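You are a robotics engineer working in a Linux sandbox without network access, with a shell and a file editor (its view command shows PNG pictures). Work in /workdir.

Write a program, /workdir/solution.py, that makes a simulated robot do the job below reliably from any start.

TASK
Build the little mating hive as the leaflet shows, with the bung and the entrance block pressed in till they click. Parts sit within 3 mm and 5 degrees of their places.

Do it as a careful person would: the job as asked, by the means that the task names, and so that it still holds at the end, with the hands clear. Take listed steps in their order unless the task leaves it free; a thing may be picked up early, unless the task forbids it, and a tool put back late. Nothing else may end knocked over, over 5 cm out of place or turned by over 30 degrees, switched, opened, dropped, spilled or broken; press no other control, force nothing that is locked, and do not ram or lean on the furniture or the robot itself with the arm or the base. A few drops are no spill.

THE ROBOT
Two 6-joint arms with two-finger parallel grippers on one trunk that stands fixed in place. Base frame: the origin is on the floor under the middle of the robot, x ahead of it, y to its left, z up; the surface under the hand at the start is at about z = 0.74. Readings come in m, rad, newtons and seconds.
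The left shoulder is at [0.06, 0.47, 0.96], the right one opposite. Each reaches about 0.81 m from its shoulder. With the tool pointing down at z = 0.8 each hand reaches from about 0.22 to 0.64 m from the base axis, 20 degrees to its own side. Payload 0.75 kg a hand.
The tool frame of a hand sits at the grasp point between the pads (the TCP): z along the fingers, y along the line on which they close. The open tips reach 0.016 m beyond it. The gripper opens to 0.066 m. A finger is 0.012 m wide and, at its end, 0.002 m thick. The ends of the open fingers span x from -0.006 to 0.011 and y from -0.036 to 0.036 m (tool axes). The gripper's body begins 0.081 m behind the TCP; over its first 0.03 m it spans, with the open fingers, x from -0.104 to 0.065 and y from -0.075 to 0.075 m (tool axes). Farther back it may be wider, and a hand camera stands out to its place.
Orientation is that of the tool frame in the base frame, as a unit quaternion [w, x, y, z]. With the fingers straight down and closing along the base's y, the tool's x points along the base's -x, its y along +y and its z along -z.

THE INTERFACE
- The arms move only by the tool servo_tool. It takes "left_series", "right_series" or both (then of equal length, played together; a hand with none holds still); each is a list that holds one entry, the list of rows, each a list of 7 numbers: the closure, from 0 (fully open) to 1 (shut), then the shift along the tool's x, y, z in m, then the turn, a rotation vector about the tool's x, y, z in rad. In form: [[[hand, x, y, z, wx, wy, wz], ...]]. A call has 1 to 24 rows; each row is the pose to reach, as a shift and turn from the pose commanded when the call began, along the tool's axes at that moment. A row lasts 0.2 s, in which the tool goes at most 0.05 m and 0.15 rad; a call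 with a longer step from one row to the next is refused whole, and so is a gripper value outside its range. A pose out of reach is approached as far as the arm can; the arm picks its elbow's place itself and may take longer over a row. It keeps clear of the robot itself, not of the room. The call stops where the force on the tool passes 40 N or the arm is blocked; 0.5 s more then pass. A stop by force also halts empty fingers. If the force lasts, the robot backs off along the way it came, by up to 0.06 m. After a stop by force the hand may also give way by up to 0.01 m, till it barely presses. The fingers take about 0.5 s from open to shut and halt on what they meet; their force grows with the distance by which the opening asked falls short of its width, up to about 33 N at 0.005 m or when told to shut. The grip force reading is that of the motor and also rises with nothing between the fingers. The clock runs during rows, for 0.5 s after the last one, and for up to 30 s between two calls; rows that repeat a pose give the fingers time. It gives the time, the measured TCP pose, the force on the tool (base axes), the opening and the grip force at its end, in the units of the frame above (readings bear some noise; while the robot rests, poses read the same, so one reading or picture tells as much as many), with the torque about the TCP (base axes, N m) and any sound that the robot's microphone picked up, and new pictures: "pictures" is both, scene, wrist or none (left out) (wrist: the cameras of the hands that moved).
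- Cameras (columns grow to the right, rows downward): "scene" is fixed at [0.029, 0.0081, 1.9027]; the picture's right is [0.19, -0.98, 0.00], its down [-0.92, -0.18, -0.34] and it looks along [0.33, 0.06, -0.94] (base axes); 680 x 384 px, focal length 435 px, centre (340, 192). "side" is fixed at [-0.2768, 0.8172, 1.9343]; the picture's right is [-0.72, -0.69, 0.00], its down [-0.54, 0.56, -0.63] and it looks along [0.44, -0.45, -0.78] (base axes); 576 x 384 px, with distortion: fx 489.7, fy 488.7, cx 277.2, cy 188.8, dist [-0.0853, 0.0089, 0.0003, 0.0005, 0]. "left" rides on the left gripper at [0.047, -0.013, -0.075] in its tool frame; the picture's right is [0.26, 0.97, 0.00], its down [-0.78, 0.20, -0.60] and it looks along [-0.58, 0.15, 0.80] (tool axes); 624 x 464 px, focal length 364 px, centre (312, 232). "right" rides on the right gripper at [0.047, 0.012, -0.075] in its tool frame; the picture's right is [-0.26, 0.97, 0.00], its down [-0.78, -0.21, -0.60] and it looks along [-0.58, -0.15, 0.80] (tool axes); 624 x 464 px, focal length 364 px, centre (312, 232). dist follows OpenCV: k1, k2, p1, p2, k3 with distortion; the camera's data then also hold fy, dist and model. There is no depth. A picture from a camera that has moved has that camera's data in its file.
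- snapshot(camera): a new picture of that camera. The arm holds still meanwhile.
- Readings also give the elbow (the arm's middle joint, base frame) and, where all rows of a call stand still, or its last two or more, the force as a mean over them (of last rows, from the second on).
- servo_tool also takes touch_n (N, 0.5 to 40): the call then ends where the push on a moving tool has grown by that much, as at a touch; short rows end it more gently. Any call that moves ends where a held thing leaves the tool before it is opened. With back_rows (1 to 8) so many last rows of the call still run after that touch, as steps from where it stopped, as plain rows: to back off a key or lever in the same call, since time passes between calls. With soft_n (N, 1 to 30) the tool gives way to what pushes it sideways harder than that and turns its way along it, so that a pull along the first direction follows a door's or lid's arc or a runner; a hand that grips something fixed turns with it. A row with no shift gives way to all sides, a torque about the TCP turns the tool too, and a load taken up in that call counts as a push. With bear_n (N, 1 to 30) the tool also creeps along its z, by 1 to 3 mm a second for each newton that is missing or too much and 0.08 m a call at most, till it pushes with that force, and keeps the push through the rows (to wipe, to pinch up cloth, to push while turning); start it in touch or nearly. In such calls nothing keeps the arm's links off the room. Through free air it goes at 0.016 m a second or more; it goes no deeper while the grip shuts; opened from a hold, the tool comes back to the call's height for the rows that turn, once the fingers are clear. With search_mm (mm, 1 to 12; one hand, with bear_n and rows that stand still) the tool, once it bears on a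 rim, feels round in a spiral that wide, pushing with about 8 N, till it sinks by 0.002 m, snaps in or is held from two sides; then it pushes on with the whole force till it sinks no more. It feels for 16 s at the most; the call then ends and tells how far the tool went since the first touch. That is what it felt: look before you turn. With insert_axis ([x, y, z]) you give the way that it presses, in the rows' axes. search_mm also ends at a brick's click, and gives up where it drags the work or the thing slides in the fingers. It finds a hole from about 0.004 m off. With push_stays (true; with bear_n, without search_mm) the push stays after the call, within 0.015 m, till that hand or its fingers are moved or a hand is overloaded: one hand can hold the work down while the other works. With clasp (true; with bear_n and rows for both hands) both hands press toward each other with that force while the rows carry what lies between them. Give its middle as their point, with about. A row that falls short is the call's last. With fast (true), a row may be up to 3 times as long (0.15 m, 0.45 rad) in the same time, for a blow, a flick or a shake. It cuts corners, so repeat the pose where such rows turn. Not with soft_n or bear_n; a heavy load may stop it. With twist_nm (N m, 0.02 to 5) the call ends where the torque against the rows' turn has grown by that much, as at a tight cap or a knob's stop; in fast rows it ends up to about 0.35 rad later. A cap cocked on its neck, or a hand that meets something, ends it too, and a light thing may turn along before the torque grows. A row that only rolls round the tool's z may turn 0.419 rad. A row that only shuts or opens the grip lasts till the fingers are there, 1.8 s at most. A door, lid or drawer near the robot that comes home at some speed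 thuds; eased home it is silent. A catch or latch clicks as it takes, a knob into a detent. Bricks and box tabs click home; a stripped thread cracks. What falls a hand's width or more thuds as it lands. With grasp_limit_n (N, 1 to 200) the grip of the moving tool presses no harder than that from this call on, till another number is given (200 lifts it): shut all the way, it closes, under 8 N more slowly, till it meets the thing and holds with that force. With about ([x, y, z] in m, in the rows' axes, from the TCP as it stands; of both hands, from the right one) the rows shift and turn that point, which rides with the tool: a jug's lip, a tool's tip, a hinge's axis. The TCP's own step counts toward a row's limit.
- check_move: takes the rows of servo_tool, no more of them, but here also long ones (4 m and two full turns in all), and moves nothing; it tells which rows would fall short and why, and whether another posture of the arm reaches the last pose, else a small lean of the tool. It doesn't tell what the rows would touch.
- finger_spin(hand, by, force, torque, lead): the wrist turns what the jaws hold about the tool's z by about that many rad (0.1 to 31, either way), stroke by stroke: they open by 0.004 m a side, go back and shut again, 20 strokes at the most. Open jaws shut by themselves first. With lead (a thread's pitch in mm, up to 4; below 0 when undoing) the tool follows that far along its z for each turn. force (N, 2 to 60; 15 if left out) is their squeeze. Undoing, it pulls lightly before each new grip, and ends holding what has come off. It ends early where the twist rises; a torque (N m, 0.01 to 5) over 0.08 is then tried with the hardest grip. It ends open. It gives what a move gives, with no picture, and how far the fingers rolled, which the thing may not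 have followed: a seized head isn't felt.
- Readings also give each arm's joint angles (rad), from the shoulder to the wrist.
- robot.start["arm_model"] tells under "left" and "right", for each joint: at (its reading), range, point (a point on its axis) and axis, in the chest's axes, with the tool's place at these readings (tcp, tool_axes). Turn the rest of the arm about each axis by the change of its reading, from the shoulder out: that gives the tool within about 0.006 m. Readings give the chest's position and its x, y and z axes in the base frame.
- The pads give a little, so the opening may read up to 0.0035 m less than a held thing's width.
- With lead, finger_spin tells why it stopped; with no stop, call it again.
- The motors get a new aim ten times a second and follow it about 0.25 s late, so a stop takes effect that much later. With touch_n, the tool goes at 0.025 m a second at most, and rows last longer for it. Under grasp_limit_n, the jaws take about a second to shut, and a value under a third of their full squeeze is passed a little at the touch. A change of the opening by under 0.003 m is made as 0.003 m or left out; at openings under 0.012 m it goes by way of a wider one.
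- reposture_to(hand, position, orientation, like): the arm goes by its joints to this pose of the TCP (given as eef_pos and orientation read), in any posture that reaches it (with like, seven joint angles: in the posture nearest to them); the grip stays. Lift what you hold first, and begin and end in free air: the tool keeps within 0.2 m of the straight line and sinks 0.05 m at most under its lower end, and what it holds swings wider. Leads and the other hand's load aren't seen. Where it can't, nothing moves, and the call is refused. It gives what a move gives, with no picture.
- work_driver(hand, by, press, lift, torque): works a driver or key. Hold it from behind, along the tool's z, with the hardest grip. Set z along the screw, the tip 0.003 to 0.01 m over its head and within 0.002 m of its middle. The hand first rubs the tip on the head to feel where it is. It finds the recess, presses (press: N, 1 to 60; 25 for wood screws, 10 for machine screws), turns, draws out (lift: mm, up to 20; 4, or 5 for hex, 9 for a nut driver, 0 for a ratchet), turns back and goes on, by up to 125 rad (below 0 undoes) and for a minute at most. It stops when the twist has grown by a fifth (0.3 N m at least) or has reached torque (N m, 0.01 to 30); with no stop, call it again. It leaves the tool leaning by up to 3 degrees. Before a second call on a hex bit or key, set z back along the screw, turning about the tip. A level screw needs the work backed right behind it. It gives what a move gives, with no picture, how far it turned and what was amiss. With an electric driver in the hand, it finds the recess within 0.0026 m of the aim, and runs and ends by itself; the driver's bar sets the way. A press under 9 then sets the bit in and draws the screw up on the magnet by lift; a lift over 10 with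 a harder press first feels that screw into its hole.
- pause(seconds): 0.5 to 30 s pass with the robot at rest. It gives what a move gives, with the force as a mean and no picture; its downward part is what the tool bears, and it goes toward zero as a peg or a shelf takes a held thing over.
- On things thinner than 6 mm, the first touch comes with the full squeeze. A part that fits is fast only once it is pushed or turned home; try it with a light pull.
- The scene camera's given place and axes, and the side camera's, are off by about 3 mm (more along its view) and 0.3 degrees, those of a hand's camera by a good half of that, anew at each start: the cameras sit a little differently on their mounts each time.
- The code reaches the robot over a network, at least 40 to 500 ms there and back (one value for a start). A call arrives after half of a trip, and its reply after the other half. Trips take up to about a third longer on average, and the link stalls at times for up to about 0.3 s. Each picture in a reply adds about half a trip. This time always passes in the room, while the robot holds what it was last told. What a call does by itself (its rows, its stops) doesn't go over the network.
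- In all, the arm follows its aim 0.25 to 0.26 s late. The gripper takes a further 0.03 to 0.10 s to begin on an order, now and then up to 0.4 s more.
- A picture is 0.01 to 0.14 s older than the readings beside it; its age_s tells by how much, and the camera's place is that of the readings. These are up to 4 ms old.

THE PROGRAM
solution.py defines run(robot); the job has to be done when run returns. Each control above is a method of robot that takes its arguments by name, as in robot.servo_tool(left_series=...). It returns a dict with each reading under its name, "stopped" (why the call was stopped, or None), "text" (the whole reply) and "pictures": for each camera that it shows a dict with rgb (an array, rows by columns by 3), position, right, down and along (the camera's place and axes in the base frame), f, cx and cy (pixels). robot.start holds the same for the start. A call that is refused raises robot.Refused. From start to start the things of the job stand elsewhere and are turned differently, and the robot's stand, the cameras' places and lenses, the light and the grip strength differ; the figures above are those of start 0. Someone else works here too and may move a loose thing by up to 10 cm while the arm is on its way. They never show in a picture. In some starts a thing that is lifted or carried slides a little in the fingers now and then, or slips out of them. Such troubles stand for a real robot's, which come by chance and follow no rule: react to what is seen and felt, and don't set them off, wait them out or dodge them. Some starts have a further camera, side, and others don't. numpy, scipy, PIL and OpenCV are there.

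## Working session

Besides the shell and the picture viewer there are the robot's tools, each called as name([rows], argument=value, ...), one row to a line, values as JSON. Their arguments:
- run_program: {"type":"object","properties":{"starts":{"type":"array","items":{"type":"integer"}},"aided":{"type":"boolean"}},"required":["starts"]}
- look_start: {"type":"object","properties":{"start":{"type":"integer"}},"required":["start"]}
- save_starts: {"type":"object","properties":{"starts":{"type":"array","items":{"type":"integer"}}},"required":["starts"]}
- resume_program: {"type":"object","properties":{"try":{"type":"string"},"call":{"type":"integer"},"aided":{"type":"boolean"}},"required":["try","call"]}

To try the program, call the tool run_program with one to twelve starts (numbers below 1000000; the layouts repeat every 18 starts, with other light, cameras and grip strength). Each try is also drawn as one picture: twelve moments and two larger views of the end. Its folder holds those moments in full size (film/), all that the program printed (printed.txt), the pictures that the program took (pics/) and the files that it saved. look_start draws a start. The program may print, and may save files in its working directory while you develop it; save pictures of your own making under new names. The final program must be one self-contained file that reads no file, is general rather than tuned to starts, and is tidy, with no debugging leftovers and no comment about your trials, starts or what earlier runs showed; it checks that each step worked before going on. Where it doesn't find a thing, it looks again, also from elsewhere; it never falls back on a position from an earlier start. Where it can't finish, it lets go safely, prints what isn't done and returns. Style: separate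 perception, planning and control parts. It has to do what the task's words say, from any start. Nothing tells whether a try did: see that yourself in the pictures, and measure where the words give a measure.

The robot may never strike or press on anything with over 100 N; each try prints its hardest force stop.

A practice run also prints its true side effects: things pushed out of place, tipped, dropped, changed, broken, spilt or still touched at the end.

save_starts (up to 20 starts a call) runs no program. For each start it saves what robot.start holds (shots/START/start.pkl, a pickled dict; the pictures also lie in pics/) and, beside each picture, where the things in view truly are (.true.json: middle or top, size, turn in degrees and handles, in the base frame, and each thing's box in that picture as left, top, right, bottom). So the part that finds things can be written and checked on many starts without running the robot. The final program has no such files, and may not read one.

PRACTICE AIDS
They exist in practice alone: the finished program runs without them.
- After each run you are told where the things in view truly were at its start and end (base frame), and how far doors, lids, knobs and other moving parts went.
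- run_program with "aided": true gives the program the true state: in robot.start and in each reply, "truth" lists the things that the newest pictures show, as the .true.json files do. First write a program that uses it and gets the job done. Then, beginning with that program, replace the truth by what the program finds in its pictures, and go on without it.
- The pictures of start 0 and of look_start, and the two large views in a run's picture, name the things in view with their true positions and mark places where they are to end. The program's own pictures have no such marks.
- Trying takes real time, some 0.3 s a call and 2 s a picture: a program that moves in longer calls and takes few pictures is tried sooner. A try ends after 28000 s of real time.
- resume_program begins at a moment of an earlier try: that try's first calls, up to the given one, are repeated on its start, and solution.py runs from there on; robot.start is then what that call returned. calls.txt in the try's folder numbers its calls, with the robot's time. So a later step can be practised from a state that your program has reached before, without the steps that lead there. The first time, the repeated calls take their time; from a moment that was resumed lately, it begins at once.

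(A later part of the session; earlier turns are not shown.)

```bash
cd /workdir; cat dev/src/40_planning.py dev/src/45_plans.py
```

```text
# ============================================================ planning

class Trouble(Exception):
    """A step didn't go as planned; it may be tried again."""


PARKED = np.array([-0.9, -0.6, 2.2, 0.0, 1.5, 0.0])
READY = np.array([0.1, -0.75, 2.1, 0.0, 1.6, 0.0])
ROBOT_BOXES = np.array([[(-0.5, 0.194), (-0.7, 0.7), (0.795, 0.835)],
                        [(-0.2, 0.07), (-0.07, 0.07), (0.0, 2.0)]])


def box_distance(points, boxes):
    """The distance from each point to the nearest box, below zero inside one."""
    beyond = np.abs(points[..., None, :] - boxes.mean(2)) - np.diff(boxes)[..., 0] / 2
    outside = np.sqrt((np.maximum(beyond, 0) ** 2).sum(-1))
    return (outside + np.minimum(beyond.max(-1), 0)).min(-1)


class Room:
    """What one arm has to keep clear of."""

    FAR = 0.05

    def __init__(self, world, hand, skip=(), opening=None, held=None, other_arm=True):
        self.kin = hand.kin
        riders = world.riders(hand)
        if held is None:
            held = [(thing, world.relative(thing, hand)) for thing in riders]
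        self.points = np.concatenate([skin(gripper_boxes(hand.opening if opening is None else opening))]
                                     + [apply(at, thing.shape.skin) for thing, at in held])
        self.obstacles = [(np.eye(4), ROBOT_BOXES)] + [(np.eye(4), box[None]) for box in world.keep_out]
        for thing in world.known():
            if thing not in riders and thing not in skip:
                self.add(thing, world.pose(thing))
        if other_arm:
            other = world.other(hand)
            self.add_arm(other, world.joints(other), other.opening)

    def add(self, thing, at):
        self.obstacles.append((inverse(at), thing.shape.bulk))

    def add_arm(self, hand, q, opening):
        frames = hand.kin.frames(q)
        link = np.array([[(-0.045, 0.045), (-0.05, 0.05), (-0.03, 0.33)]])
        self.obstacles += [(inverse(frames[1]), link + [[(0, 0.05), (0, 0), (0, 0)]]),
                           (inverse(frames[3]), link), (inverse(frames[6]), gripper_boxes(opening))]

    def clearance(self, q):
        """The gap to the nearest obstacle for each posture, FAR at the most."""
        frames = self.kin.frames(np.atleast_2d(q))
        forearm = apply(frames[3], [(0, 0, z) for z in np.linspace(0, 0.3, 7)])
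        points = np.concatenate([apply(frames[6], self.points), forearm], 1)
        girth = np.r_[np.zeros(len(self.points)), np.full(7, 0.05)]
        gaps = np.minimum(points[..., 2] - TABLE - girth, self.FAR)
        cloud = np.array(list(itertools.product(*zip(points.min((0, 1)), points.max((0, 1))))))
        for back, boxes in self.obstacles:
            low, high, corners = boxes[..., 0].min(0), boxes[..., 1].max(0), apply(back, cloud)
            if (corners.min(0) > high + 2 * self.FAR).any() or (corners.max(0) < low - 2 * self.FAR).any():
                continue
            local = apply(back, points)
            reach = (self.FAR + girth)[:, None]
            i, j = np.nonzero(((local > low - reach) & (local < high + reach)).all(-1))
            gaps[i, j] = np.minimum(gaps[i, j], box_distance(local[i, j], boxes) - girth[j])
        return gaps.min(1)

    def tool_clearance(self, tools):
        """The gap for each tool pose; none at all where the arm doesn't reach."""
        q = self.kin.inverse(tools)
        gaps, reached = np.full(q.shape[:-1], -1.0), ~np.isnan(q[..., 0])
        if reached.any():
            gaps[reached] = self.clearance(q[reached])
        return gaps

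    def route(self, start, goal, random):
        """A clear way between two postures, as a list of postures."""
        ends = self.clearance([start, goal])
        raised = [np.clip(q + np.array([0, -1, 0.4, 0, 0.6, 0]) * back, self.kin.LOW, self.kin.HIGH)
                  for q in (start, goal) for back in (0.2, 0.45, 0.8)]
        lifted = [self.kin.inverse(shift(z=z) @ self.kin.forward(q))
                  for q in (start, goal) for z in (0.04, 0.1)]
        nodes = [start, goal] + raised + [q for q in lifted if not np.isnan(q[0])]
        for margin in (0.03, 0.02, 0.012):
            way = self._search(np.array(nodes), ends, margin)
            if way:
                return way
            share = random.uniform(-0.1, 1.1, (12, 6))
            nodes += list(np.clip(raised[1] + share * (raised[4] - raised[1]) + random.normal(0, 0.25, (12, 6)),
                                  self.kin.LOW + 0.2, self.kin.HIGH - 0.05))
        raise Trouble('no clear way for the arm')

    def _search(self, nodes, ends, margin):
        """A* over straight joint moves. Close to its ends a way may be as tight as they are."""
        nodes = nodes[np.r_[True, True, self.clearance(nodes[2:]) > min(margin, ends.min())]]
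        lengths = np.linalg.norm((nodes[:, None] - nodes) * JOINT_REACH, axis=2) + 0.03
        queue, done = [(0.0, 0.0, [0])], set()
        while queue:
            _, cost, way = heapq.heappop(queue)
            last = way[-1]
            if last in done:
                continue
            if len(way) > 1:
                q = np.linspace(nodes[way[-2]], nodes[last], int(lengths[way[-2], last] / 0.02) + 3)
                away = np.linalg.norm((q[:, None] - nodes[:2]) * JOINT_REACH, axis=2)
                needed = np.minimum(margin, (ends - 0.003 + 0.15 * away).min(1))
                if any((self.clearance(q[k::3]) < needed[k::3]).any() for k in range(3)):
                    continue
            if last == 1:
                return list(nodes[way[1:]])
            done.add(last)
            for k in set(range(len(nodes))) - done:
                total = cost + lengths[last, k]
                heapq.heappush(queue, (total + lengths[k, 1], total, way + [k]))
        return None


JOINT_REACH = np.array([0.5, 0.5, 0.4, 0.25, 0.25, 0.12])


def strain(q):
    """How awkward a posture is: a stretched elbow, a straight wrist, a joint near its end."""
    cost = (6 * np.maximum(1.25 - q[..., 2], 0) ** 2 + 40 * np.maximum(0.8 - q[..., 2], 0) ** 2
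            + 30 * np.maximum(0.45 - q[..., 4], 0) ** 2 + 30 * np.maximum(q[..., 4] - 1.9, 0) ** 2
            + 30 * np.maximum(q[..., 2] - 2.7, 0) ** 2 + 30 * np.maximum(np.abs(q[..., 5]) - 2.6, 0) ** 2
            + np.maximum(np.abs(q[..., 3]) - 1.3, 0) ** 2)
    return np.where(np.isnan(cost), np.inf, cost)


# Where the fingertips bear, in the tool frame.
PAD = mm(3, 0, 12)


def tightness(gap, least, ample):
    """The cost of a narrow gap."""
    return np.where(gap < least, np.inf, np.maximum(ample - gap, 0) / (ample - least))


class Grips:
    """The ways to hold a kind of part: tool poses in its frame, and what each one costs.

    pads: (x, y, z, cost) of the point between the fingertips, in millimetres.
    headings: turns of the closing line from the part's y; leans: turns about that line.
    """

    def __init__(self, kind, width, pads, headings, leans, best_lean=0):
        self.width, self.tools, self.costs = width / 1000, [], []
        self.opening = self.width + (0.03 if kind == 'floor' else 0.014)
        body = skin(gripper_boxes(self.opening)[np.r_[3:6, 9:17]])
        for (*pad, cost), heading, lean, flip in itertools.product(pads, headings, leans, (0, np.pi)):
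            tool = (mm(*pad) @ turn(2, np.radians(heading)) @ turn(1, np.radians(lean))
                    @ turn(2, flip) @ DOWN @ inverse(PAD))
            if box_distance(apply(tool, body), SHAPES[kind].bulk).min() > 0.003:
                self.tools.append(tool)
                self.costs.append(cost + 0.25 * ((lean - best_lean) / 30) ** 2)
        self.tools, self.costs = np.array(self.tools), np.array(self.costs)

    def pair_costs(self):
        """What it costs to have two grips at once, by the gap between the hands."""
        boxes, pads = gripper_boxes(self.opening), self.tools @ PAD
        points, gaps = skin(boxes[np.r_[1:6, 12:17]], 0.03), np.zeros((len(pads), len(pads)))
        for tool, pad, row in zip(self.tools, pads, gaps):
            apart = (np.linalg.norm((pads - pad)[:, :3, 3], axis=1) > 0.02) & (pads[:, :3, 2] @ pad[:3, 2] < 0.7)
            apart &= ((pads - pad)[:, :3, 3] * (pads - pad)[:, :3, 2]).sum(1) < 0
            row[apart] = box_distance(apply(inverse(tool) @ self.tools[apart], points), boxes).min(1, initial=1)
        return tightness(np.minimum(gaps, gaps.T), 0.007, 0.016)


BAR_PADS = [(0, y, -9, abs(y) / 30) for y in (-43, -12, 0, 12, 43)]
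GRIPS = {kind: Grips(kind, *rest) for kind, *rest in [
    ('floor', 26, [(107 * i, 60 * j, 122, 0) for i, j in CORNERS], (0, 90), range(-40, 41, 10)),
    ('back wall', 17, [(4, -4, 77, 0)], (0,), range(-30, 31, 10)),
    ('front wall', 17, [(4, 4, 77, 0)], (0,), range(-30, 31, 10)),
    ('end wall', 9, [(0, 0, 80, 0)], (0,), range(-24, 25, 8)),
    ('block', 48, [(0, -9, 9, 0)], (90,), range(-40, 41, 8)),
    ('feeder', 6, [(0, 0, 84, 0)], (0,), range(-16, 17, 8)),
    ('excluder', 12, BAR_PADS, (90,), range(-55, 56, 11)),
    ('frame', 16, BAR_PADS, (90,), range(-55, 56, 11)),
    ('crown', 17, [(0, 0, 15, 0)], (0,), range(-30, 31, 10)),
    ('bung', 31.5, [(0, 0, 13.5, 0)], range(0, 180, 30), range(-20, 21, 10)),
    ('roof', 19, [(x, 0, 37, abs(x) / 25) for x in range(-45, 46, 15)], (0,), range(-40, 41, 10)),
]}

# How far above its place a part is when it first needs to be in line, and its turns that look alike.
ENTRY = {'back wall': 0.125, 'front wall': 0.125, 'end wall': 0.125, 'block': 0.0, 'feeder': 0.1,
         'excluder': 0.099, 'frame': 0.092, 'crown': 0.025, 'bung': 0.0075, 'roof': 0.02}
ALIKE = {'end wall': 2, 'feeder': 2, 'excluder': 2, 'frame': 2, 'roof': 2, 'bung': 12}


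def places_of(thing):
    """The poses on the floor in which a part is in its place."""
    count = ALIKE.get(thing.kind, 1)
    return PLACES[thing.name] @ turn(2, 2 * np.pi * np.arange(count) / count)


def effort(kin, tools, rise=0.0):
    """The worse of the strains at a tool pose and some way above it."""
    cost = strain(kin.inverse(tools))
    return np.maximum(cost, strain(kin.inverse(shift(z=rise) @ tools))) if rise else cost


@functools.cache
def crowding_costs(name):
    """What each grip on a part costs at its place, among the parts that go in before it."""
    step = list(PLACES).index(name)
    grips = GRIPS[LEAFLET[step][1]]
    points = apply(PLACES[name] @ grips.tools, skin(gripper_boxes(grips.width + 0.006), 0.012))
    gaps = [box_distance(apply(inverse(place), points), SHAPES[kind].bulk).min(1)
            for _, kind, place in [(None, 'floor', np.eye(4))] + LEAFLET[:step]]
    return grips.costs + 0.5 * tightness(np.min(gaps, axis=0), 0.0005, 0.004)


def fitting_costs(kin, thing, floors):
    """For each pose of the floor and each grip, what it costs to fit a part."""
    tools = places_of(thing)[:, None] @ GRIPS[thing.kind].tools
    cost = effort(kin, floors[..., None, None, :, :] @ tools, ENTRY[thing.kind] + 0.02)
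    return cost.min(-2) + crowding_costs(thing.name)


def picking_costs(world, hand, thing, station=None):
    """For each grip, what it costs to lift a part from where it is, and the tool's pose in its frame.

    Where the arm falls short, the tool may be tipped; the part then swings into line as it is lifted.
    """
    grips, at = GRIPS[thing.kind], world.pose(thing)
    tilts = np.radians([0, -6, 6, -12, 12, -17, 17, -22, 22])
    depth = thing.shape.bounds[2, 1] - (grips.tools[0] @ PAD)[2, 3]
    tools = (shift(z=grips.width / 2 * np.abs(np.sin(tilts))) @ grips.tools[:, None] @ PAD
             @ turn(0, tilts) @ shift(y=-depth / 2 * np.sin(tilts)) @ inverse(PAD))
    cost = effort(hand.kin, at @ tools, 0.03) + (tilts / np.radians(12)) ** 2 + 0.4 * (tilts != 0)
    tools = tools[np.arange(len(tools)), cost.argmin(1)]
    gaps = hand_room(world, hand, thing, station).tool_clearance(at @ tools)
    return cost.min(1) + 0.3 * tightness(gaps, 0.0005, 0.005), tools


def hand_room(world, hand, thing, station=None):
    """The room for an open hand that takes a thing or lets it go, with the hive at its station if given."""
    skip = [thing] + [world['floor']] * (station is not None)
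    room = Room(world, hand, skip, GRIPS[thing.kind].opening, held=[], other_arm=False)
    if station is not None:
        room.obstacles.append((inverse(station), SHAPES['floor'].bounds[None]))
    return room


def cheapest(costs, limit=60):
    """The indices of the lowest finite costs, in their order."""
    order = np.argsort(costs, axis=None)[:limit]
    return [np.unravel_index(k, costs.shape) for k in order if np.isfinite(costs.flat[k])]


def meeting_costs(world, thing, offers):
    """What passing a part on costs for each of the right hand's grips, of the left's, and each pose."""
    left, right = (world.hands[name] for name in HANDS)
    grips = GRIPS[thing.kind]
    x, y, yaw = np.meshgrid([0.3, 0.36, 0.42], [-0.12, -0.04, 0.04], np.radians(np.arange(0, 360, 15)))
    poses = (shift(x, y, 0.92 - thing.shape.bounds[2, 0]) @ turn(2, yaw)).reshape(-1, 4, 4)
    taking = (effort(left.kin, poses @ grips.tools[:, None], 0.04)
              + fitting_costs(left.kin, thing, world.pose(world['floor']))[:, None])
    giving = effort(right.kin, poses @ grips.tools[offers, None], 0.04)
    return giving[:, None] + grips.pair_costs[offers, :, None] + taking, poses


def footprint(boxes, step=0.024):
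    """Points spread over the ground that some boxes cover."""
    flat = np.array(boxes)
    flat[:, 2] = 0
    return np.unique(skin(flat, step), axis=0)


class GapMap:
    """The distance over the table to the nearest of some boxes, given as (pose, boxes)."""

    CELL, ORIGIN, SIZE = 0.004, np.array([0.0, -0.6]), (250, 370)

    def __init__(self, obstacles):
        free = np.ones(self.SIZE, 'u1')
        for at, boxes in obstacles:
            for xs, ys, _ in boxes:
                corners = apply(at, np.c_[xs[[0, 0, 1, 1]], ys[[0, 1, 1, 0]], np.zeros(4)])
                cv2.fillConvexPoly(free, self.cells(corners)[:, ::-1].copy(), 0)
        self.gaps = self.CELL * (cv2.distanceTransform(free, cv2.DIST_L2, 5)
                                 - cv2.distanceTransform(1 - free, cv2.DIST_L2, 5))

    def cells(self, points):
        return np.round((points[..., :2] - self.ORIGIN) / self.CELL).astype('i4')

    def gap(self, poses, points):
        """The least distance of some points, for each pose of their frame."""
        cells = np.clip(self.cells(apply(poses, points)), 0, np.subtract(self.SIZE, 1))
        return self.gaps[cells[..., 0], cells[..., 1]].min(-1)


class Floorplan:
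    """The floor's cheapest way over the table to a station where the left arm can fit every part."""

    XS, YS = np.arange(0.32, 0.68, 0.02), np.arange(-0.06, 0.38, 0.02)
    YAWS = np.radians(np.arange(-180, 180, 15))
    BASE = SHAPES['floor'].bulk[:2]
    PORCH = np.array([[(-0.07, 0.07), (-0.205, 0), (0, 0)]])

    def __init__(self, world):
        self.world = world
        self.movable = {'crown': 0.9, 'feeder': 0.3, 'block': 0.3, 'bung': 0.3}
        self.poses = on_table(*np.meshgrid(self.XS, self.YS, self.YAWS, indexing='ij'))
        away = np.linalg.norm(self.poses[..., :2, 3] - world.hands['left'].kin.shoulder[:2], axis=-1)
        near = (away > 0.39) & (away < 0.55)
        self.work = np.full(near.shape, np.inf)
        self.work[near] = np.concatenate([self.work_cost(some) for some in np.array_split(self.poses[near], 8)])

    def work_cost(self, floors):
        world = self.world
        names = ('back wall', 'left wall', 'right wall', 'front wall', 'block', 'feeder')
        cost = sum(fitting_costs(world.hands['left'].kin, world[name], floors).min(-1) for name in names)
        from_right = np.linalg.norm(floors[..., :2, 3] - world.hands['right'].kin.shoulder[:2], axis=-1)
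        return cost + 8 * np.maximum(from_right - 0.74, 0)

    def crowding(self, floors):
        """What passing through a pose costs, and what staying there does."""
        world = self.world
        base, porch = footprint(self.BASE, 0.03), footprint(self.PORCH, 0.036)
        fixed = [(world.pose(thing), thing.shape.bulk) for thing in world.lying()
                 if thing.name not in ('floor', *self.movable)]
        fixed = GapMap(fixed + [(np.eye(4), np.array([ROBOT_BOXES[0]] + world.keep_out))])
        gap = fixed.gap(floors, base)
        outside = np.maximum(world.front_edge + 0.005 - apply(floors, base)[..., 0].min(-1), 0)
        passing = 0.15 * (np.maximum(0.027 - gap, 0) / 0.015) ** 3 + (outside / 0.04) ** 2
        gap = np.minimum(gap, fixed.gap(floors, porch) + 0.005)
        staying = 0.3 * (np.maximum(0.032 - gap, 0) / 0.015) ** 3 + (outside / 0.025) ** 2
        for name, cost in self.movable.items():
            in_way = GapMap([(world.pose(world[name]), world[name].shape.bulk)]).gap(floors, base) < 0.018
            passing, staying = passing + cost / 6 * in_way, staying + cost * in_way
        return passing, staying

    def plan(self):
        """The poses from here to the station, and how much going there gains over staying."""
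        here = self.world.pose(self.world['floor'])
        passing, staying = self.crowding(self.poses)
        value = self.work + staying
        moves = [m for m in itertools.product((-1, 0, 1), repeat=3) if any(m)]
        choice = np.full(value.shape, -1)
        for _ in range(30):
            ahead = np.pad(np.pad(value + passing, [(1, 1), (1, 1), (0, 0)], constant_values=np.inf),
                           [(0, 0), (0, 0), (1, 1)], 'wrap')
            for number, move in enumerate(moves):
                cost = np.roll(ahead, np.negative(move), (0, 1, 2))[1:-1, 1:-1, 1:-1]
                cost = cost + 0.03 * np.linalg.norm(np.multiply(move, [1, 1, 2]))
                choice[cost < value] = number
                value = np.minimum(value, cost)
        cell = np.array([np.abs(self.XS - here[0, 3]).argmin(), np.abs(self.YS - here[1, 3]).argmin(),
                         np.abs(wrap(self.YAWS - yaw_of(here))).argmin()])
        way = []
        while choice[tuple(cell)] >= 0:
            cell = (cell + moves[choice[tuple(cell)]]) % value.shape
            way.append(self.poses[tuple(cell)])
        way = np.array(way or [self.poses[tuple(cell)]])
        return way, float(self.work_cost(here) + self.crowding(here)[1] - value[tuple(cell)])

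    @classmethod
    def swept(cls, way, thing):
        """The ground that a thing has to leave to the floor, and to the hand that fits the block."""
        tall = thing.shape.bounds[2, 1] > 0.05
        return GapMap([(at, cls.BASE) for at in way] + [(way[-1], cls.PORCH)] * int(tall))


def plan_stroke(world, way):
    """The grip on a post that draws the floor farthest along its way, and the poses it goes through."""
    floor, hand, grips = world['floor'], world.hands['left'], GRIPS['floor']
    here = world.pose(floor)
    turned = np.abs(np.cumsum(wrap(np.diff(yaw_of(np.r_[here[None], way])))))
    poses = np.r_[here[None], way[:max(np.searchsorted(np.maximum.accumulate(turned), 1.15), 1)]]
    tools = poses @ grips.tools[:, None]
    cost = np.maximum.accumulate(effort(hand.kin, tools, 0.04), axis=1)[:, 1:]
    pull = (poses[1:, :2, 3] - here[:2, 3]) @ (tools[:, 0, :2, 3] - here[:2, 3]).T
    cost = cost + grips.costs[:, None] - 0.5 * np.arange(len(poses) - 1) - 30 * pull.T
    room = hand_room(world, hand, floor)
    for k, last in cheapest(cost):
        if room.tool_clearance(tools[k, :last + 2]).min() > 0.012:
            return grips.tools[k], poses[1:last + 2]
    raise Trouble('no post of the floor can be reached')


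def plan_parking(world, thing, way):
    """Plans to set a part down off the floor's way, where the left hand can take it as it needs to.

    If the left hand can't reach the part now, the right sets it where it can.
    Returns the hand, the grip's number, the tool's pose in the part's frame, and the part's new pose.
    """
    grips, left = GRIPS[thing.kind], world.hands['left']
    hand, (picking, tools) = left, picking_costs(world, left, thing)
    if picking.min() > 3:
        other = picking_costs(world, world.other(left), thing)
        if other[0].min() < picking.min():
            hand, (picking, tools) = world.other(left), other
    x, y, yaw = np.meshgrid(np.arange(0.22, 0.62, 0.02), np.arange(-0.2, 0.72, 0.02),
                            np.radians(np.arange(0, 360 / ALIKE.get(thing.kind, 1), 30)))
    poses, points = on_table(x, y, yaw).reshape(-1, 4, 4), footprint(thing.shape.bulk, 0.04)
    gap = GapMap([(world.pose(other), other.shape.bulk)
                  for other in world.lying() if other is not thing]).gap(poses, points)
    cost = 0.4 * tightness(gap, 0.018, 0.05) + np.linalg.norm(poses[:, :2, 3] - world.pose(thing)[:2, 3], axis=1)
    unfit = np.inf if hand is left else 4
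    cost += np.minimum(0.5 * tightness(Floorplan.swept(way, thing).gap(poses, points), 0.025, 0.05), unfit)
    xs, ys, _ = apply(poses, points).T
    keep = np.isfinite(cost) & (xs.min(0) > world.front_edge + 0.015) & (ys.max(0) < world.left_edge - 0.02)
    poses, cost = poses[keep], cost[keep]
    fitting = fitting_costs(left.kin, thing, way[-1])
    later = effort(left.kin, poses[:, None] @ grips.tools, 0.03)
    downs = effort(hand.kin, poses[:, None] @ grips.tools, 0.03) + grips.costs + picking
    spare = unfit + 3 * later.min(1)
    later += fitting - fitting.min()
    now, then = hand_room(world, hand, thing), hand_room(world, left, thing, way[-1])
    order = np.argsort(cost + downs.min(1) + np.minimum(later.min(1), spare))
    for some in np.array_split(order, len(order) // 150 + 1):
        down, up = downs[some].argmin(1), later[some].argmin(1)
        raised = shift(z=0.015) @ poses[some]
        total = later[some, up] + tightness(then.tool_clearance(raised @ grips.tools[up]), 0.01, 0.016)
        total = np.minimum(np.where(total < 2, total, np.inf), spare[some]) + cost[some] + downs[some, down]
        total += tightness(now.tool_clearance(raised @ grips.tools[down]), 0.01, 0.016)
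        for k, in cheapest(total, 1):
            return hand, down[k], tools[down[k]], poses[some[k]]
    raise Trouble(f'no free place for the {thing.name}')


def needs_parking(world, thing, way, margin=0.014):
    """Whether a part lies in the floor's way, or where the left hand couldn't take it as it needs to."""
    left = world.hands['left']
    if Floorplan.swept(way, thing).gap(world.pose(thing), footprint(thing.shape.bulk)) < margin:
        return True
    fitting = fitting_costs(left.kin, thing, way[-1])
    return not (picking_costs(world, left, thing, way[-1])[0] + fitting).min() < fitting.min() + 3


def plan_view(hand, room, target, distance, height, beside=None, avoid=()):
    """A posture from which a hand's camera has a point in view.

    distance and height (the angle over the table) are those wished for; `beside` is a
    posture to keep near, `avoid` are postures that have been tried.
    """
    far, rise, around, roll = (a.ravel() for a in np.meshgrid(
        distance * np.array([1, 1.25, 1.55]), np.radians([28, 38, 50, 62, 76]),
        np.radians(np.arange(0, 360, 15)), np.radians(np.arange(0, 360, 30))))
    cameras = (shift(*target) @ turn(2, around) @ turn(1, np.pi / 2 - rise) @ shift(z=far)
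               @ turn(0, np.pi) @ turn(2, roll) @ turn(0, -0.12))
    q = hand.kin.inverse(cameras @ inverse(hand.camera))
    cost = strain(q) + 2 * (far / distance - 1) + 2 * (rise - height) ** 2 + 0.1 * q[:, 3] ** 2
    if beside is not None:
        cost += 1.5 * np.linalg.norm((q - beside) * JOINT_REACH, axis=1)
    for tried in avoid:
        cost += 3 * (np.linalg.norm(cameras[:, :3, 3] - (hand.kin.forward(tried) @ hand.camera)[:3, 3],
                                    axis=1) < 0.1)
    order = [k for k, in cheapest(np.nan_to_num(cost, nan=np.inf, posinf=np.inf), 400)]
    for some in np.array_split(order, 20):
        clear = some[room.clearance(q[some]) > 0.032] if len(some) else []
        if len(clear):
            return q[clear[0]]
    raise Trouble(f'the {hand.name} camera finds no place to look from')
```

```bash
cd /workdir; cat dev/src/50_control.py dev/src/60_job.py
```

```text
# ============================================================ control

class Stopped(Trouble):
    """The robot ended a move early."""


class Arm:
    """Drives one arm along joint paths and makes up for the play in its joints.

    A joint comes to rest short of its aim by `bias + play * direction`; both
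    are learnt from the readings after each free move.
    """

    PLAY = np.array([0.002, 0.02, 0.009, 0.004, 0.004, 0.004])

    def __init__(self, rig, hand):
        self.rig, self.world, self.hand, self.kin = rig, rig.world, hand, hand.kin
        self.closure = 0.0
        self.aim = self.kin.inverse(pose(DOWN[:3, :3], self.kin.forward(hand.q)[:3, 3]))
        if not np.abs(self.aim - hand.q).max() < 0.1:
            self.aim = hand.q.copy()
        self.side = np.zeros(6)
        self.lag = np.c_[np.zeros(6), self.PLAY]
        self.lag_doubt = np.array([np.diag([0.008, 0.25 * play]) ** 2 for play in self.PLAY])

    @property
    def q(self):
        return self.world.joints(self.hand)

    @property
    def pose(self):
        return self.world.pose(self.hand)

    def solve(self, poses):
        q = self.kin.inverse(poses)
        if np.isnan(q).any():
            raise Trouble(f'out of the {self.hand.name} arm\'s reach')
        return q

    def aims(self, postures, step):
        """The joint aims, one for each row, that take the arm through true postures."""
        corners = np.vstack([self.q, postures])
        tools = self.kin.forward(corners)
        moves = [difference(b, a) for a, b in zip(tools[:-1], tools[1:])]
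        rows = np.maximum([max(np.linalg.norm(m[:3]) / step, np.linalg.norm(m[3:]) / 0.12) for m in moves],
                          np.abs(np.diff(corners, axis=0) * [0.5, 0.5, 0.4, 0.4, 0.25, 0.2]).max(1) / step)
        marks = np.r_[0, np.cumsum(rows)]
        times = np.linspace(0, marks[-1], int(marks[-1]) + 2)
        path = np.stack([np.interp(times, marks, joint) for joint in corners.T], 1)
        aims, turned = [], path[0]
        for q in path[1:]:
            moving = np.abs(q - turned) > 0.0006
            self.side = np.where(moving, np.sign(q - turned), self.side)
            turned = np.where(moving, q, turned)
            aims.append(q - self.world.correction(self.hand) + self.lag[:, 0] + self.lag[:, 1] * self.side)
        return aims

    def learn(self, before):
        """Updates bias and play from where the joints have come to rest."""
        moved = self.hand.q - before
        for j, (lag, doubt) in enumerate(zip(self.lag, self.lag_doubt)):
            doubt[0, 0] += 0.0008 ** 2 + 0.006 ** 2 * min(np.abs(moved).max(), 1)
            sense = np.array([1, self.side[j]])
            gain = doubt @ sense / (sense @ doubt @ sense + 0.0015 ** 2)
            lag += gain * (self.aim[j] - self.hand.q[j] - sense @ lag)
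            doubt -= np.outer(gain, sense @ doubt)
            lag[1] = np.clip(lag[1], 0.3 * self.PLAY[j], 1.8 * self.PLAY[j])

    def follow(self, postures, step=0.03, free=True, rest=0):
        before = self.hand.q
        aims = self.aims(postures, step)
        self.rig.play({self: aims + aims[-1:] * rest})
        if free:
            self.learn(before)

    def straight(self, goal, step=0.015, free=True):
        self.follow(self.solve(line(self.pose, goal)), step, free)

    def travel(self, goal):
        """Goes to a posture by a clear way."""
        self.follow(Room(self.world, self.hand).route(self.q, goal, self.world.random), rest=2)

    def error(self, goal, point=np.eye(4)):
        """How far a frame that rides with the tool is from where the tool's goal puts it."""
        return difference(goal @ point, self.pose @ point)

    def settle(self, goal, within=0.001, point=np.eye(4), tries=5):
        """Corrects the pose till the readings agree with the goal."""
        for _ in range(tries):
            error = self.error(goal, point)
            if max(np.linalg.norm(error * [1, 1, 0.5, 0, 0, 0]), 0.08 * np.linalg.norm(error[3:])) < within:
                return
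            self.follow(self.solve(goal[None]), 0.01)

    def lift(self, way, least=0.0, step=0.015):
        """Moves straight by a vector, or as far along it as the arm goes with ease."""
        q = self.kin.inverse(line(self.pose, shift(*way) @ self.pose, 0.005))
        count = np.argmin(np.r_[strain(q) < max(strain(self.q), 1) + 1.5, False])
        if count < len(q) * least / np.linalg.norm(way):
            raise Trouble(f'the {self.hand.name} hand cannot draw back')
        if count:
            self.follow(q[:count], step)

    def relax(self):
        """Takes the push off: aims at where the arm is."""
        self.side = np.zeros(6)
        self.rig.play({self: [self.hand.q + self.lag[:, 0]]})

    def prepare(self, opening):
        """Sets the fingers' opening for the next move."""
        self.closure = float(np.clip(1 - opening / FULL_OPENING, 0, 1))

    def grip(self, opening, **options):
        self.prepare(opening)
        self.rig.play({self: [self.aim] * 2}, **options)


class Rig:
    """The robot: sends rows, keeps the world's readings up to date, takes pictures."""

    def __init__(self, robot, world):
        self.robot, self.world, self.heard = robot, world, ''
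        self.read(robot.start)
        self.arms = {name: Arm(self, hand) for name, hand in world.hands.items()}
        for name in HANDS:
            self.picture(name, robot.start['pictures'].get(name))

    def read(self, reply):
        """Joint angles are read coarsely, so the finer reading of the TCP refines them."""
        weights = np.repeat([1 / 0.0001, 1 / 0.0006], 3)
        for name, hand in self.world.hands.items():
            q = np.delete(reply[name + '_joint angles'], 2)
            axes = Rotation.from_quat(np.roll(reply[name + '_orientation'], -1)).as_matrix()
            gap = difference(pose(axes, reply[name + '_eef_pos']), hand.kin.forward(q))
            system = np.r_[hand.kin.jacobian(q) * weights[:, None], np.eye(6) / 0.0005]
            hand.q = q + np.linalg.lstsq(system, np.r_[gap * weights, np.zeros(6)], rcond=None)[0]
            hand.opening = reply[name + '_width']
        self.heard += reply['text'].lower()

    def play(self, aims, **options):
        """Sends joint aims for one or both arms as rows of tool poses."""
        length = max(map(len, aims.values()))
        joints = np.stack([[arm.aim] + rows + rows[-1:] * (length - len(rows)) for arm, rows in aims.items()], 1)
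        path = []
        for a, b in zip(joints[:-1], joints[1:]):
            moves = np.array([difference(arm.kin.forward(v), arm.kin.forward(u)) for arm, u, v in zip(aims, a, b)])
            parts = (np.linalg.norm(moves.reshape(-1, 2, 3), axis=2) / [0.045, 0.13]).max()
            path += list(np.linspace(a, b, int(parts) + 2)[1:])
        for rows in np.array_split(path, len(path) // 23 + 1):
            series = {}
            for k, arm in enumerate(aims):
                steps = inverse(arm.kin.forward(arm.aim)) @ arm.kin.forward(rows[:, k])
                series[arm.hand.name + '_series'] = [[[arm.closure] + to_vector(s).tolist() for s in steps]]
            reply = self.robot.servo_tool(**series, **options)
            self.read(reply)
            for k, arm in enumerate(aims):
                arm.aim = arm.hand.q.copy() if reply['stopped'] else rows[-1, k]
                arm.lag_doubt[:, 0, 0] += 0.01 ** 2 * bool(reply['stopped'])
            if reply['stopped']:
                raise Stopped(reply['stopped'])

    def picture(self, camera, data=None):
        if data is None:
            data = self.robot.snapshot(camera=camera)['pictures'][camera]
        hand = self.world.hands.get(camera)
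        picture = Picture(data, hand)
        if hand:
            if hand.camera is None:
                hand.camera = inverse(hand.kin.forward(hand.q)) @ picture.given
            self.world.age(hand)
        return picture


# ============================================================ the job

# How far a pose may be off: along x, y, z in metres and about them in radians.
LYING = np.array([0.005, 0.005, 0.0002, 0.001, 0.001, 0.04])
NUDGED = np.array([0.0006, 0.0006, 0, 0, 0, 0.004])
SLOTTED = np.array([0.001, 0.001, 0.0002, 0.008, 0.008, 0.005])
GRIPPED = np.array([0.0012, 0.0004, 0.0015, 0.015, 0.025, 0.015])
SEATED = np.array([0.0007, 0.0007, 0.0004, 0.006, 0.006, 0.008])


class Lookout:
    """Finds things: over the whole table with the scene camera, and closely with the hands' cameras."""

    ORDER = ('roof', 'rack', 'holder', 'floor', 'crown', 'feeder', 'block', 'bung')

    def __init__(self, rig):
        self.rig, self.world = rig, rig.world

    def park(self):
        for arm in self.rig.arms.values():
            if np.abs(arm.q - PARKED).max() > 0.2:
                arm.travel(PARKED)

    def overview(self):
        self.park()
        picture = self.rig.picture('scene')
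        return Survey(picture, picture.given)

    def detect(self, survey, thing, around=None):
        """Searches a picture for a thing that stands on the table, clear of the others."""
        others = GapMap([(self.world.pose(other), other.shape.bounds[None])
                         for other in self.world.lying() if other is not thing])

        def allowed(points):
            near = around is None or np.linalg.norm(points - around[:3, 3], axis=-1) < 0.14
            return near & (others.gap(np.eye(4), points[..., None, :]) > 0.008)

        return survey.find(Template(self.world, thing), allowed)

    def first_survey(self):
        world = self.world
        world.keep_out = [np.array([(0.2, 1), (-1, 1), (0, 0.9)])]
        survey = self.overview()
        for name in self.ORDER:
            thing = world[name]
            world.put(thing, None, np.eye(4), LYING)
            for part, (stand, slot) in SLOTS.items():
                if stand == name:
                    world.put(world[part], thing, slot, SLOTTED)
            score, thing.local = self.detect(survey, thing)
        points = np.concatenate([apply(world.pose(thing), thing.shape.skin) for thing in world.lying()])
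        world.front_edge, world.left_edge = survey.table_edges(points[:, 0].min(), points[:, 1].max())
        x, y = world.pose(world['floor'])[:2, 3]
        world.keep_out = [np.array([(x + 0.175, 1.2), (y - 0.22, y + 0.22), (0, 1.1)])]

    def group(self, thing):
        """A thing first, then all that stands together with it."""
        base = thing
        while isinstance(base.parent, Thing):
            base = base.parent
        return [thing] + [other for other in [base] + self.world.riders(base) if other is not thing]

    def confirm(self, thing, pictures):
        """Whether the pictures show a thing that stands about where it is thought to."""
        world, group = self.world, self.group(thing)
        if world.fit(group, pictures):
            return True
        base = next(other for other in group if other.parent is None)
        group = [base] + [other for other in group if other is not base]
        turns = [0, np.pi] if base.name == 'block' else [0]
        if world.search(group, pictures, None, world.pose(base) @ turn(2, np.array(turns)), 1.5 * LYING):
            return True
        score, at = self.detect(Survey(pictures[0], world.camera(pictures[0])), base, world.pose(base))
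        return score > 0.3 and bool(world.search(group, pictures, None, [at], LYING))

    def view(self, arm, target, distance=0.22, height=1.0, room=None, avoid=()):
        """Takes a hand to where its camera sees a point."""
        room = room or Room(self.world, arm.hand)
        arm.travel(plan_view(arm.hand, room, target, distance, height, arm.q, avoid))

    def locate(self, arm, thing):
        """Looks at a thing with a hand's camera, from several places if need be."""
        tried = []
        for _ in range(3):
            target = apply(self.world.pose(thing), thing.shape.bounds.mean(1)[None])[0]
            arm.prepare(FULL_OPENING)
            self.view(arm, target, 0.2 + 0.3 * np.ptp(thing.shape.bounds[0]), avoid=tried)
            if self.confirm(thing, [self.rig.picture(arm.hand.name)]):
                return
            tried.append(arm.q)
        raise Trouble(f'the {thing.name} is not where it was')


class Handling:
    """Takes parts up, passes them on and sets them down."""

    def __init__(self, rig, lookout):
        self.rig, self.world, self.lookout = rig, rig.world, lookout

    def reach(self, arm, thing, tool, opening, look):
        """Brings the open fingers round a thing, checking on it from just above."""
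        back = shift(z=-0.045)
        arm.prepare(opening)
        arm.travel(arm.solve(self.world.pose(thing) @ tool @ back))
        for _ in range(3):
            look()
            off = arm.error(self.world.pose(thing) @ tool @ back)
            if np.linalg.norm(off[:3]) < 0.005:
                break
            arm.straight(self.world.pose(thing) @ tool @ back)
        goal = self.world.pose(thing) @ tool
        arm.straight(goal @ shift(z=-0.03), 0.01)
        arm.settle(goal @ shift(z=-0.03), 0.0015, tries=2)
        arm.straight(goal, 0.01)
        arm.settle(goal, 0.0015, tries=2)

    def close_on(self, arm, thing, grip, limit=200):
        """Shuts the fingers and takes the thing to be held in the given grip."""
        world, width = self.world, GRIPS[thing.kind].width
        arm.grip(0, grasp_limit_n=limit)
        if not width - 0.0045 < arm.hand.opening < width + (0.003 if limit == 200 else 0.012):
            raise Trouble(f'the fingers have missed the {thing.name}')
        off = to_vector(inverse(grip @ PAD) @ world.relative(arm.hand, thing) @ PAD) * [1, 0, 1, 0, 1, 0]
        pad = grip @ PAD @ from_vector(off)
        world.put(thing, arm.hand, PAD @ inverse(pad), GRIPPED * (1 if limit == 200 else 2), pad)

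    def loosen(self, thing, share):
        """Allows for a held part having moved in the fingers."""
        self.world.doubt(thing, GRIPPED * share, self.world.relative(thing.parent, thing) @ PAD)

    def check_held(self, thing, pictures):
        """Finds how a part sits in the fingers now."""
        world, hand = self.world, thing.parent
        if hand.opening < GRIPS[thing.kind].width - 0.0045:
            raise Trouble(f'the {thing.name} has slipped from the fingers')
        if world.fit([thing], pictures):
            return
        held = world.relative(thing, hand)
        guesses = [PAD @ turn(1, swing) @ inverse(PAD) @ held for swing in (0, -0.15, 0.15, -0.35, 0.35)]
        if not world.search([thing], pictures, hand, guesses, GRIPPED * [3, 1, 3, 1.5, 3, 1.5], inverse(held) @ PAD):
            raise Trouble(f'the {thing.name} is not seen in the fingers')

    def pick(self, arm, thing, number, tool):
        world, grips = self.world, GRIPS[thing.kind]

        def look():
            if not self.lookout.confirm(thing, [self.rig.picture(arm.hand.name)]):
                raise Trouble(f'the {thing.name} is not under the hand')

        self.reach(arm, thing, tool, grips.opening, look)
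        rise = 0.03 if thing.parent is None else 0.11
        tipped = not np.allclose(tool, grips.tools[number])
        self.close_on(arm, thing, grips.tools[number], 10 if tipped else 200)
        arm.lift([0, 0, 0.024], 0.015, 0.008)
        if tipped:
            arm.grip(0, grasp_limit_n=200)
        arm.lift(world.pose(thing)[:3, 2] * (rise - 0.024))
        self.check_held(thing, [self.rig.picture(arm.hand.name)])

    def let_go(self, arm, thing, parent, spread, gap=0.012):
        """Opens the fingers, leaves the thing to its new support, and draws back."""
        world = self.world
        local = world.relative(thing, parent)
        arm.relax()
        arm.grip(GRIPS[thing.kind].width + gap)
        if parent is None:
            local = on_table(*local[:2, 3], yaw_of(local))
        world.put(thing, parent, local, spread)
        arm.lift(-0.05 * arm.pose[:3, 2], 0.03)

    def set_down(self, arm, thing, at):
        def tool(rise):
            return shift(z=rise) @ at @ self.world.relative(arm.hand, thing)

        arm.travel(arm.solve(tool(0.035)))
        self.check_held(thing, [self.rig.picture(arm.hand.name)])
        arm.straight(tool(0.008), 0.01)
        arm.straight(tool(-0.003), 0.005, free=False)
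        self.let_go(arm, thing, None, 0.5 * LYING)

    def pass_on(self, thing, number):
        """The right hand, holding a part in the grip of this number, gives it to the left."""
        world, grips = self.world, GRIPS[thing.kind]
        left, right = self.rig.arms.values()
        costs, poses = meeting_costs(world, thing, [number])
        held = world.relative(right.hand, thing)
        for _, k, i in cheapest(costs):
            if Room(world, right.hand, other_arm=False).tool_clearance(poses[i] @ held) > 0.025:
                break
        else:
            raise Trouble(f'no place to pass the {thing.name} on')
        self.make_way(left, right, right.solve(poses[i] @ held))
        right.travel(right.solve(poses[i] @ held))
        self.loosen(thing, 0.5)
        self.reach(left, thing, grips.tools[k], grips.opening,
                   lambda: self.check_held(thing, [self.rig.picture(name) for name in HANDS]))
        self.close_on(left, thing, grips.tools[k])
        right.grip(grips.opening + 0.01)
        right.lift(-0.06 * right.pose[:3, 2], 0.03)

    def make_way(self, arm, mover, posture):
        """Draws an arm back if the other one needs its place."""
        room = Room(self.world, arm.hand)
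        room.add_arm(mover.hand, posture, mover.hand.opening)
        for thing in self.world.riders(mover.hand):
            room.add(thing, mover.kin.forward(posture) @ self.world.relative(thing, mover.hand))
        if room.clearance(arm.q)[0] < 0.04:
            arm.travel(READY)


class Job:
    def __init__(self, robot):
        self.world = World()
        self.rig = Rig(robot, self.world)
        self.left, self.right = self.rig.arms.values()
        self.lookout = Lookout(self.rig)
        self.handling = Handling(self.rig, self.lookout)
        self.floor = self.world['floor']

    def activate(self, arm):
        """Gets the other arm out of the way of one that is to work on the table."""
        other = self.right if arm is self.left else self.left
        if other.pose[1, 3] * other.kin.sign > -0.35:
            other.travel(READY)

    def park_part(self, thing, way):
        world = self.world
        arm = self.rig.arms[plan_parking(world, thing, way)[0].name]
        self.activate(arm)
        self.lookout.locate(arm, thing)
        hand, number, tool, at = plan_parking(world, thing, way)
        if hand is arm.hand:
            self.handling.pick(arm, thing, number, tool)
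            self.handling.set_down(arm, thing, at)

    def drag(self, way):
        world, arm, floor = self.world, self.left, self.floor
        tool, poses = plan_stroke(world, way)

        def look():
            if not self.lookout.confirm(floor, [self.rig.picture('left')]):
                raise Trouble('the floor is not under the hand')

        self.handling.reach(arm, floor, tool, GRIPS['floor'].opening, look)
        arm.grip(0)
        start = world.pose(floor)
        held = world.relative(floor, arm.hand)
        corners = np.r_[start[None], poses] @ inverse(held)
        arm.follow(arm.solve(np.concatenate([line(a, b) for a, b in zip(corners, corners[1:])])), 0.008, False, 3)
        at = arm.pose @ held
        arm.relax()
        arm.grip(FULL_OPENING)
        arm.lift([0, 0, 0.05], 0.025)
        post = shift(*(tool @ PAD)[:2, 3])
        lag = np.sign(wrap(yaw_of(start) - yaw_of(at))) * np.radians([4, 12, -4, 20, 28, -12])
        at = on_table(*at[:2, 3], yaw_of(at))
        world.put(floor, None, at, LYING)
        self.lookout.view(arm, at[:3, 3] + [0, 0, 0.06], 0.28)
        pictures = [self.rig.picture('left')]
        if not world.search([floor], pictures, None, at @ post @ turn(2, lag) @ inverse(post), LYING, post):
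            if not self.lookout.confirm(floor, pictures):
                raise Trouble('the floor is lost from sight')

    def bring_floor(self):
        world = self.world
        plan = Floorplan(world)
        self.lookout.locate(self.left, self.floor)
        for _ in range(16):
            way, gain = plan.plan()
            if gain < 0.45:
                way = world.pose(self.floor)[None]
            in_way = [world[name] for name in plan.movable if gain >= 0.45 and needs_parking(world, world[name], way)]
            if in_way:
                self.park_part(in_way[0], way)
            elif gain >= 0.45:
                self.activate(self.left)
                self.drag(way)
            else:
                return

    def fetch(self, thing):
        """Gets a part into the left hand, held as its place asks."""
        world, handling, grips = self.world, self.handling, GRIPS[thing.kind]
        if thing.kind in ('excluder', 'frame', 'roof'):
            self.lookout.locate(self.right, thing)
            picking, tools = picking_costs(world, self.right.hand, thing)
            costs = picking + meeting_costs(world, thing, slice(None))[0].min((1, 2)) + 0.3 * grips.costs
            handling.pick(self.right, thing, costs.argmin(), tools[costs.argmin()])
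            handling.pass_on(thing, costs.argmin())
            return
        for _ in range(3):
            station = world.pose(self.floor)
            if thing.parent is None and needs_parking(world, thing, station[None], 0.0):
                self.park_part(thing, station[None])
        self.lookout.locate(self.left, thing)
        picking, tools = picking_costs(world, self.left.hand, thing)
        costs = picking + fitting_costs(self.left.kin, thing, world.pose(self.floor))
        handling.pick(self.left, thing, costs.argmin(), tools[costs.argmin()])

    def build(self, name):
        self.fetch(self.world[name])
        Fitting(self, self.world[name]).lower_in()


class Fitting:
    """Fits the part that the left hand holds, while the right hand's camera watches."""

    def __init__(self, job, thing):
        self.job, self.world, self.rig, self.thing = job, job.world, job.rig, thing
        self.arm, self.floor, self.entry = job.left, job.floor, ENTRY[thing.kind]
        places = places_of(thing)
        tools = self.world.pose(self.floor) @ places @ self.world.relative(self.arm.hand, thing)
        self.place = places[effort(self.arm.kin, tools, self.entry + 0.02).argmin()]
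        self.foot = shift(z=thing.shape.bounds[2, 0])

    def tool(self, rise):
        """The tool's pose that has the part this far above its place."""
        return (self.world.pose(self.floor) @ shift(z=rise) @ self.place
                @ self.world.relative(self.arm.hand, self.thing))

    def offset(self):
        """The part's foot against its place: shifts and turns in the part's axes."""
        return to_vector(inverse(self.place @ self.foot) @ self.world.relative(self.thing, self.floor) @ self.foot)

    def post_watch(self):
        right = self.job.right
        room = Room(self.world, right.hand)
        for rise in (0, self.entry + 0.03):
            room.add_arm(self.arm.hand, self.arm.solve(self.tool(rise)), FULL_OPENING)
            room.add(self.thing, self.world.pose(self.floor) @ shift(z=rise) @ self.place)
        target = (self.world.pose(self.floor) @ shift(z=self.entry) @ self.place @ self.foot)[:3, 3]
        right.prepare(FULL_OPENING)
        self.job.lookout.view(right, target, 0.24, 0.7, room)

    def look(self):
        pictures = [self.rig.picture(name) for name in HANDS]
        if not self.job.lookout.confirm(self.floor, pictures):
            raise Trouble('the hive is not where it was')
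        self.job.handling.check_held(self.thing, pictures)

    def lower_in(self):
        arm, world, entry = self.arm, self.world, self.entry
        self.post_watch()
        arm.travel(arm.solve(self.tool(entry + 0.03)))
        self.job.handling.loosen(self.thing, 0.5)
        self.look()
        for attempt in range(8):
            arm.straight(self.tool(entry + 0.008), 0.008)
            self.look()
            point = world.relative(self.thing, arm.hand) @ self.foot
            for rise in (0.006, 0.0045, 0.003):
                arm.settle(self.tool(entry + rise), 0.0004, point, 2)
            arm.straight(self.tool(entry - 0.008), 0.003, free=False)
            self.job.handling.loosen(self.thing, 0.7)
            world.doubt(self.floor, NUDGED)
            self.look()
            off = self.offset()
            if off[2] + np.abs(off[4:2:-1]) @ self.thing.shape.bounds[:2, 1] < entry - 0.002:
                break
        else:
            raise Trouble(f'the {self.thing.name} does not go in')
        arm.straight(self.tool(-0.004), 0.008, free=False)
        self.job.handling.let_go(arm, self.thing, self.floor, SEATED, 0.007)
        world.put(self.thing, self.floor, self.place, SEATED)
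        world.doubt(self.floor, 3 * NUDGED)
        if not self.job.lookout.confirm(self.thing, [self.rig.picture(name) for name in HANDS]):
            raise Trouble(f'the {self.thing.name} is not in its place')
```

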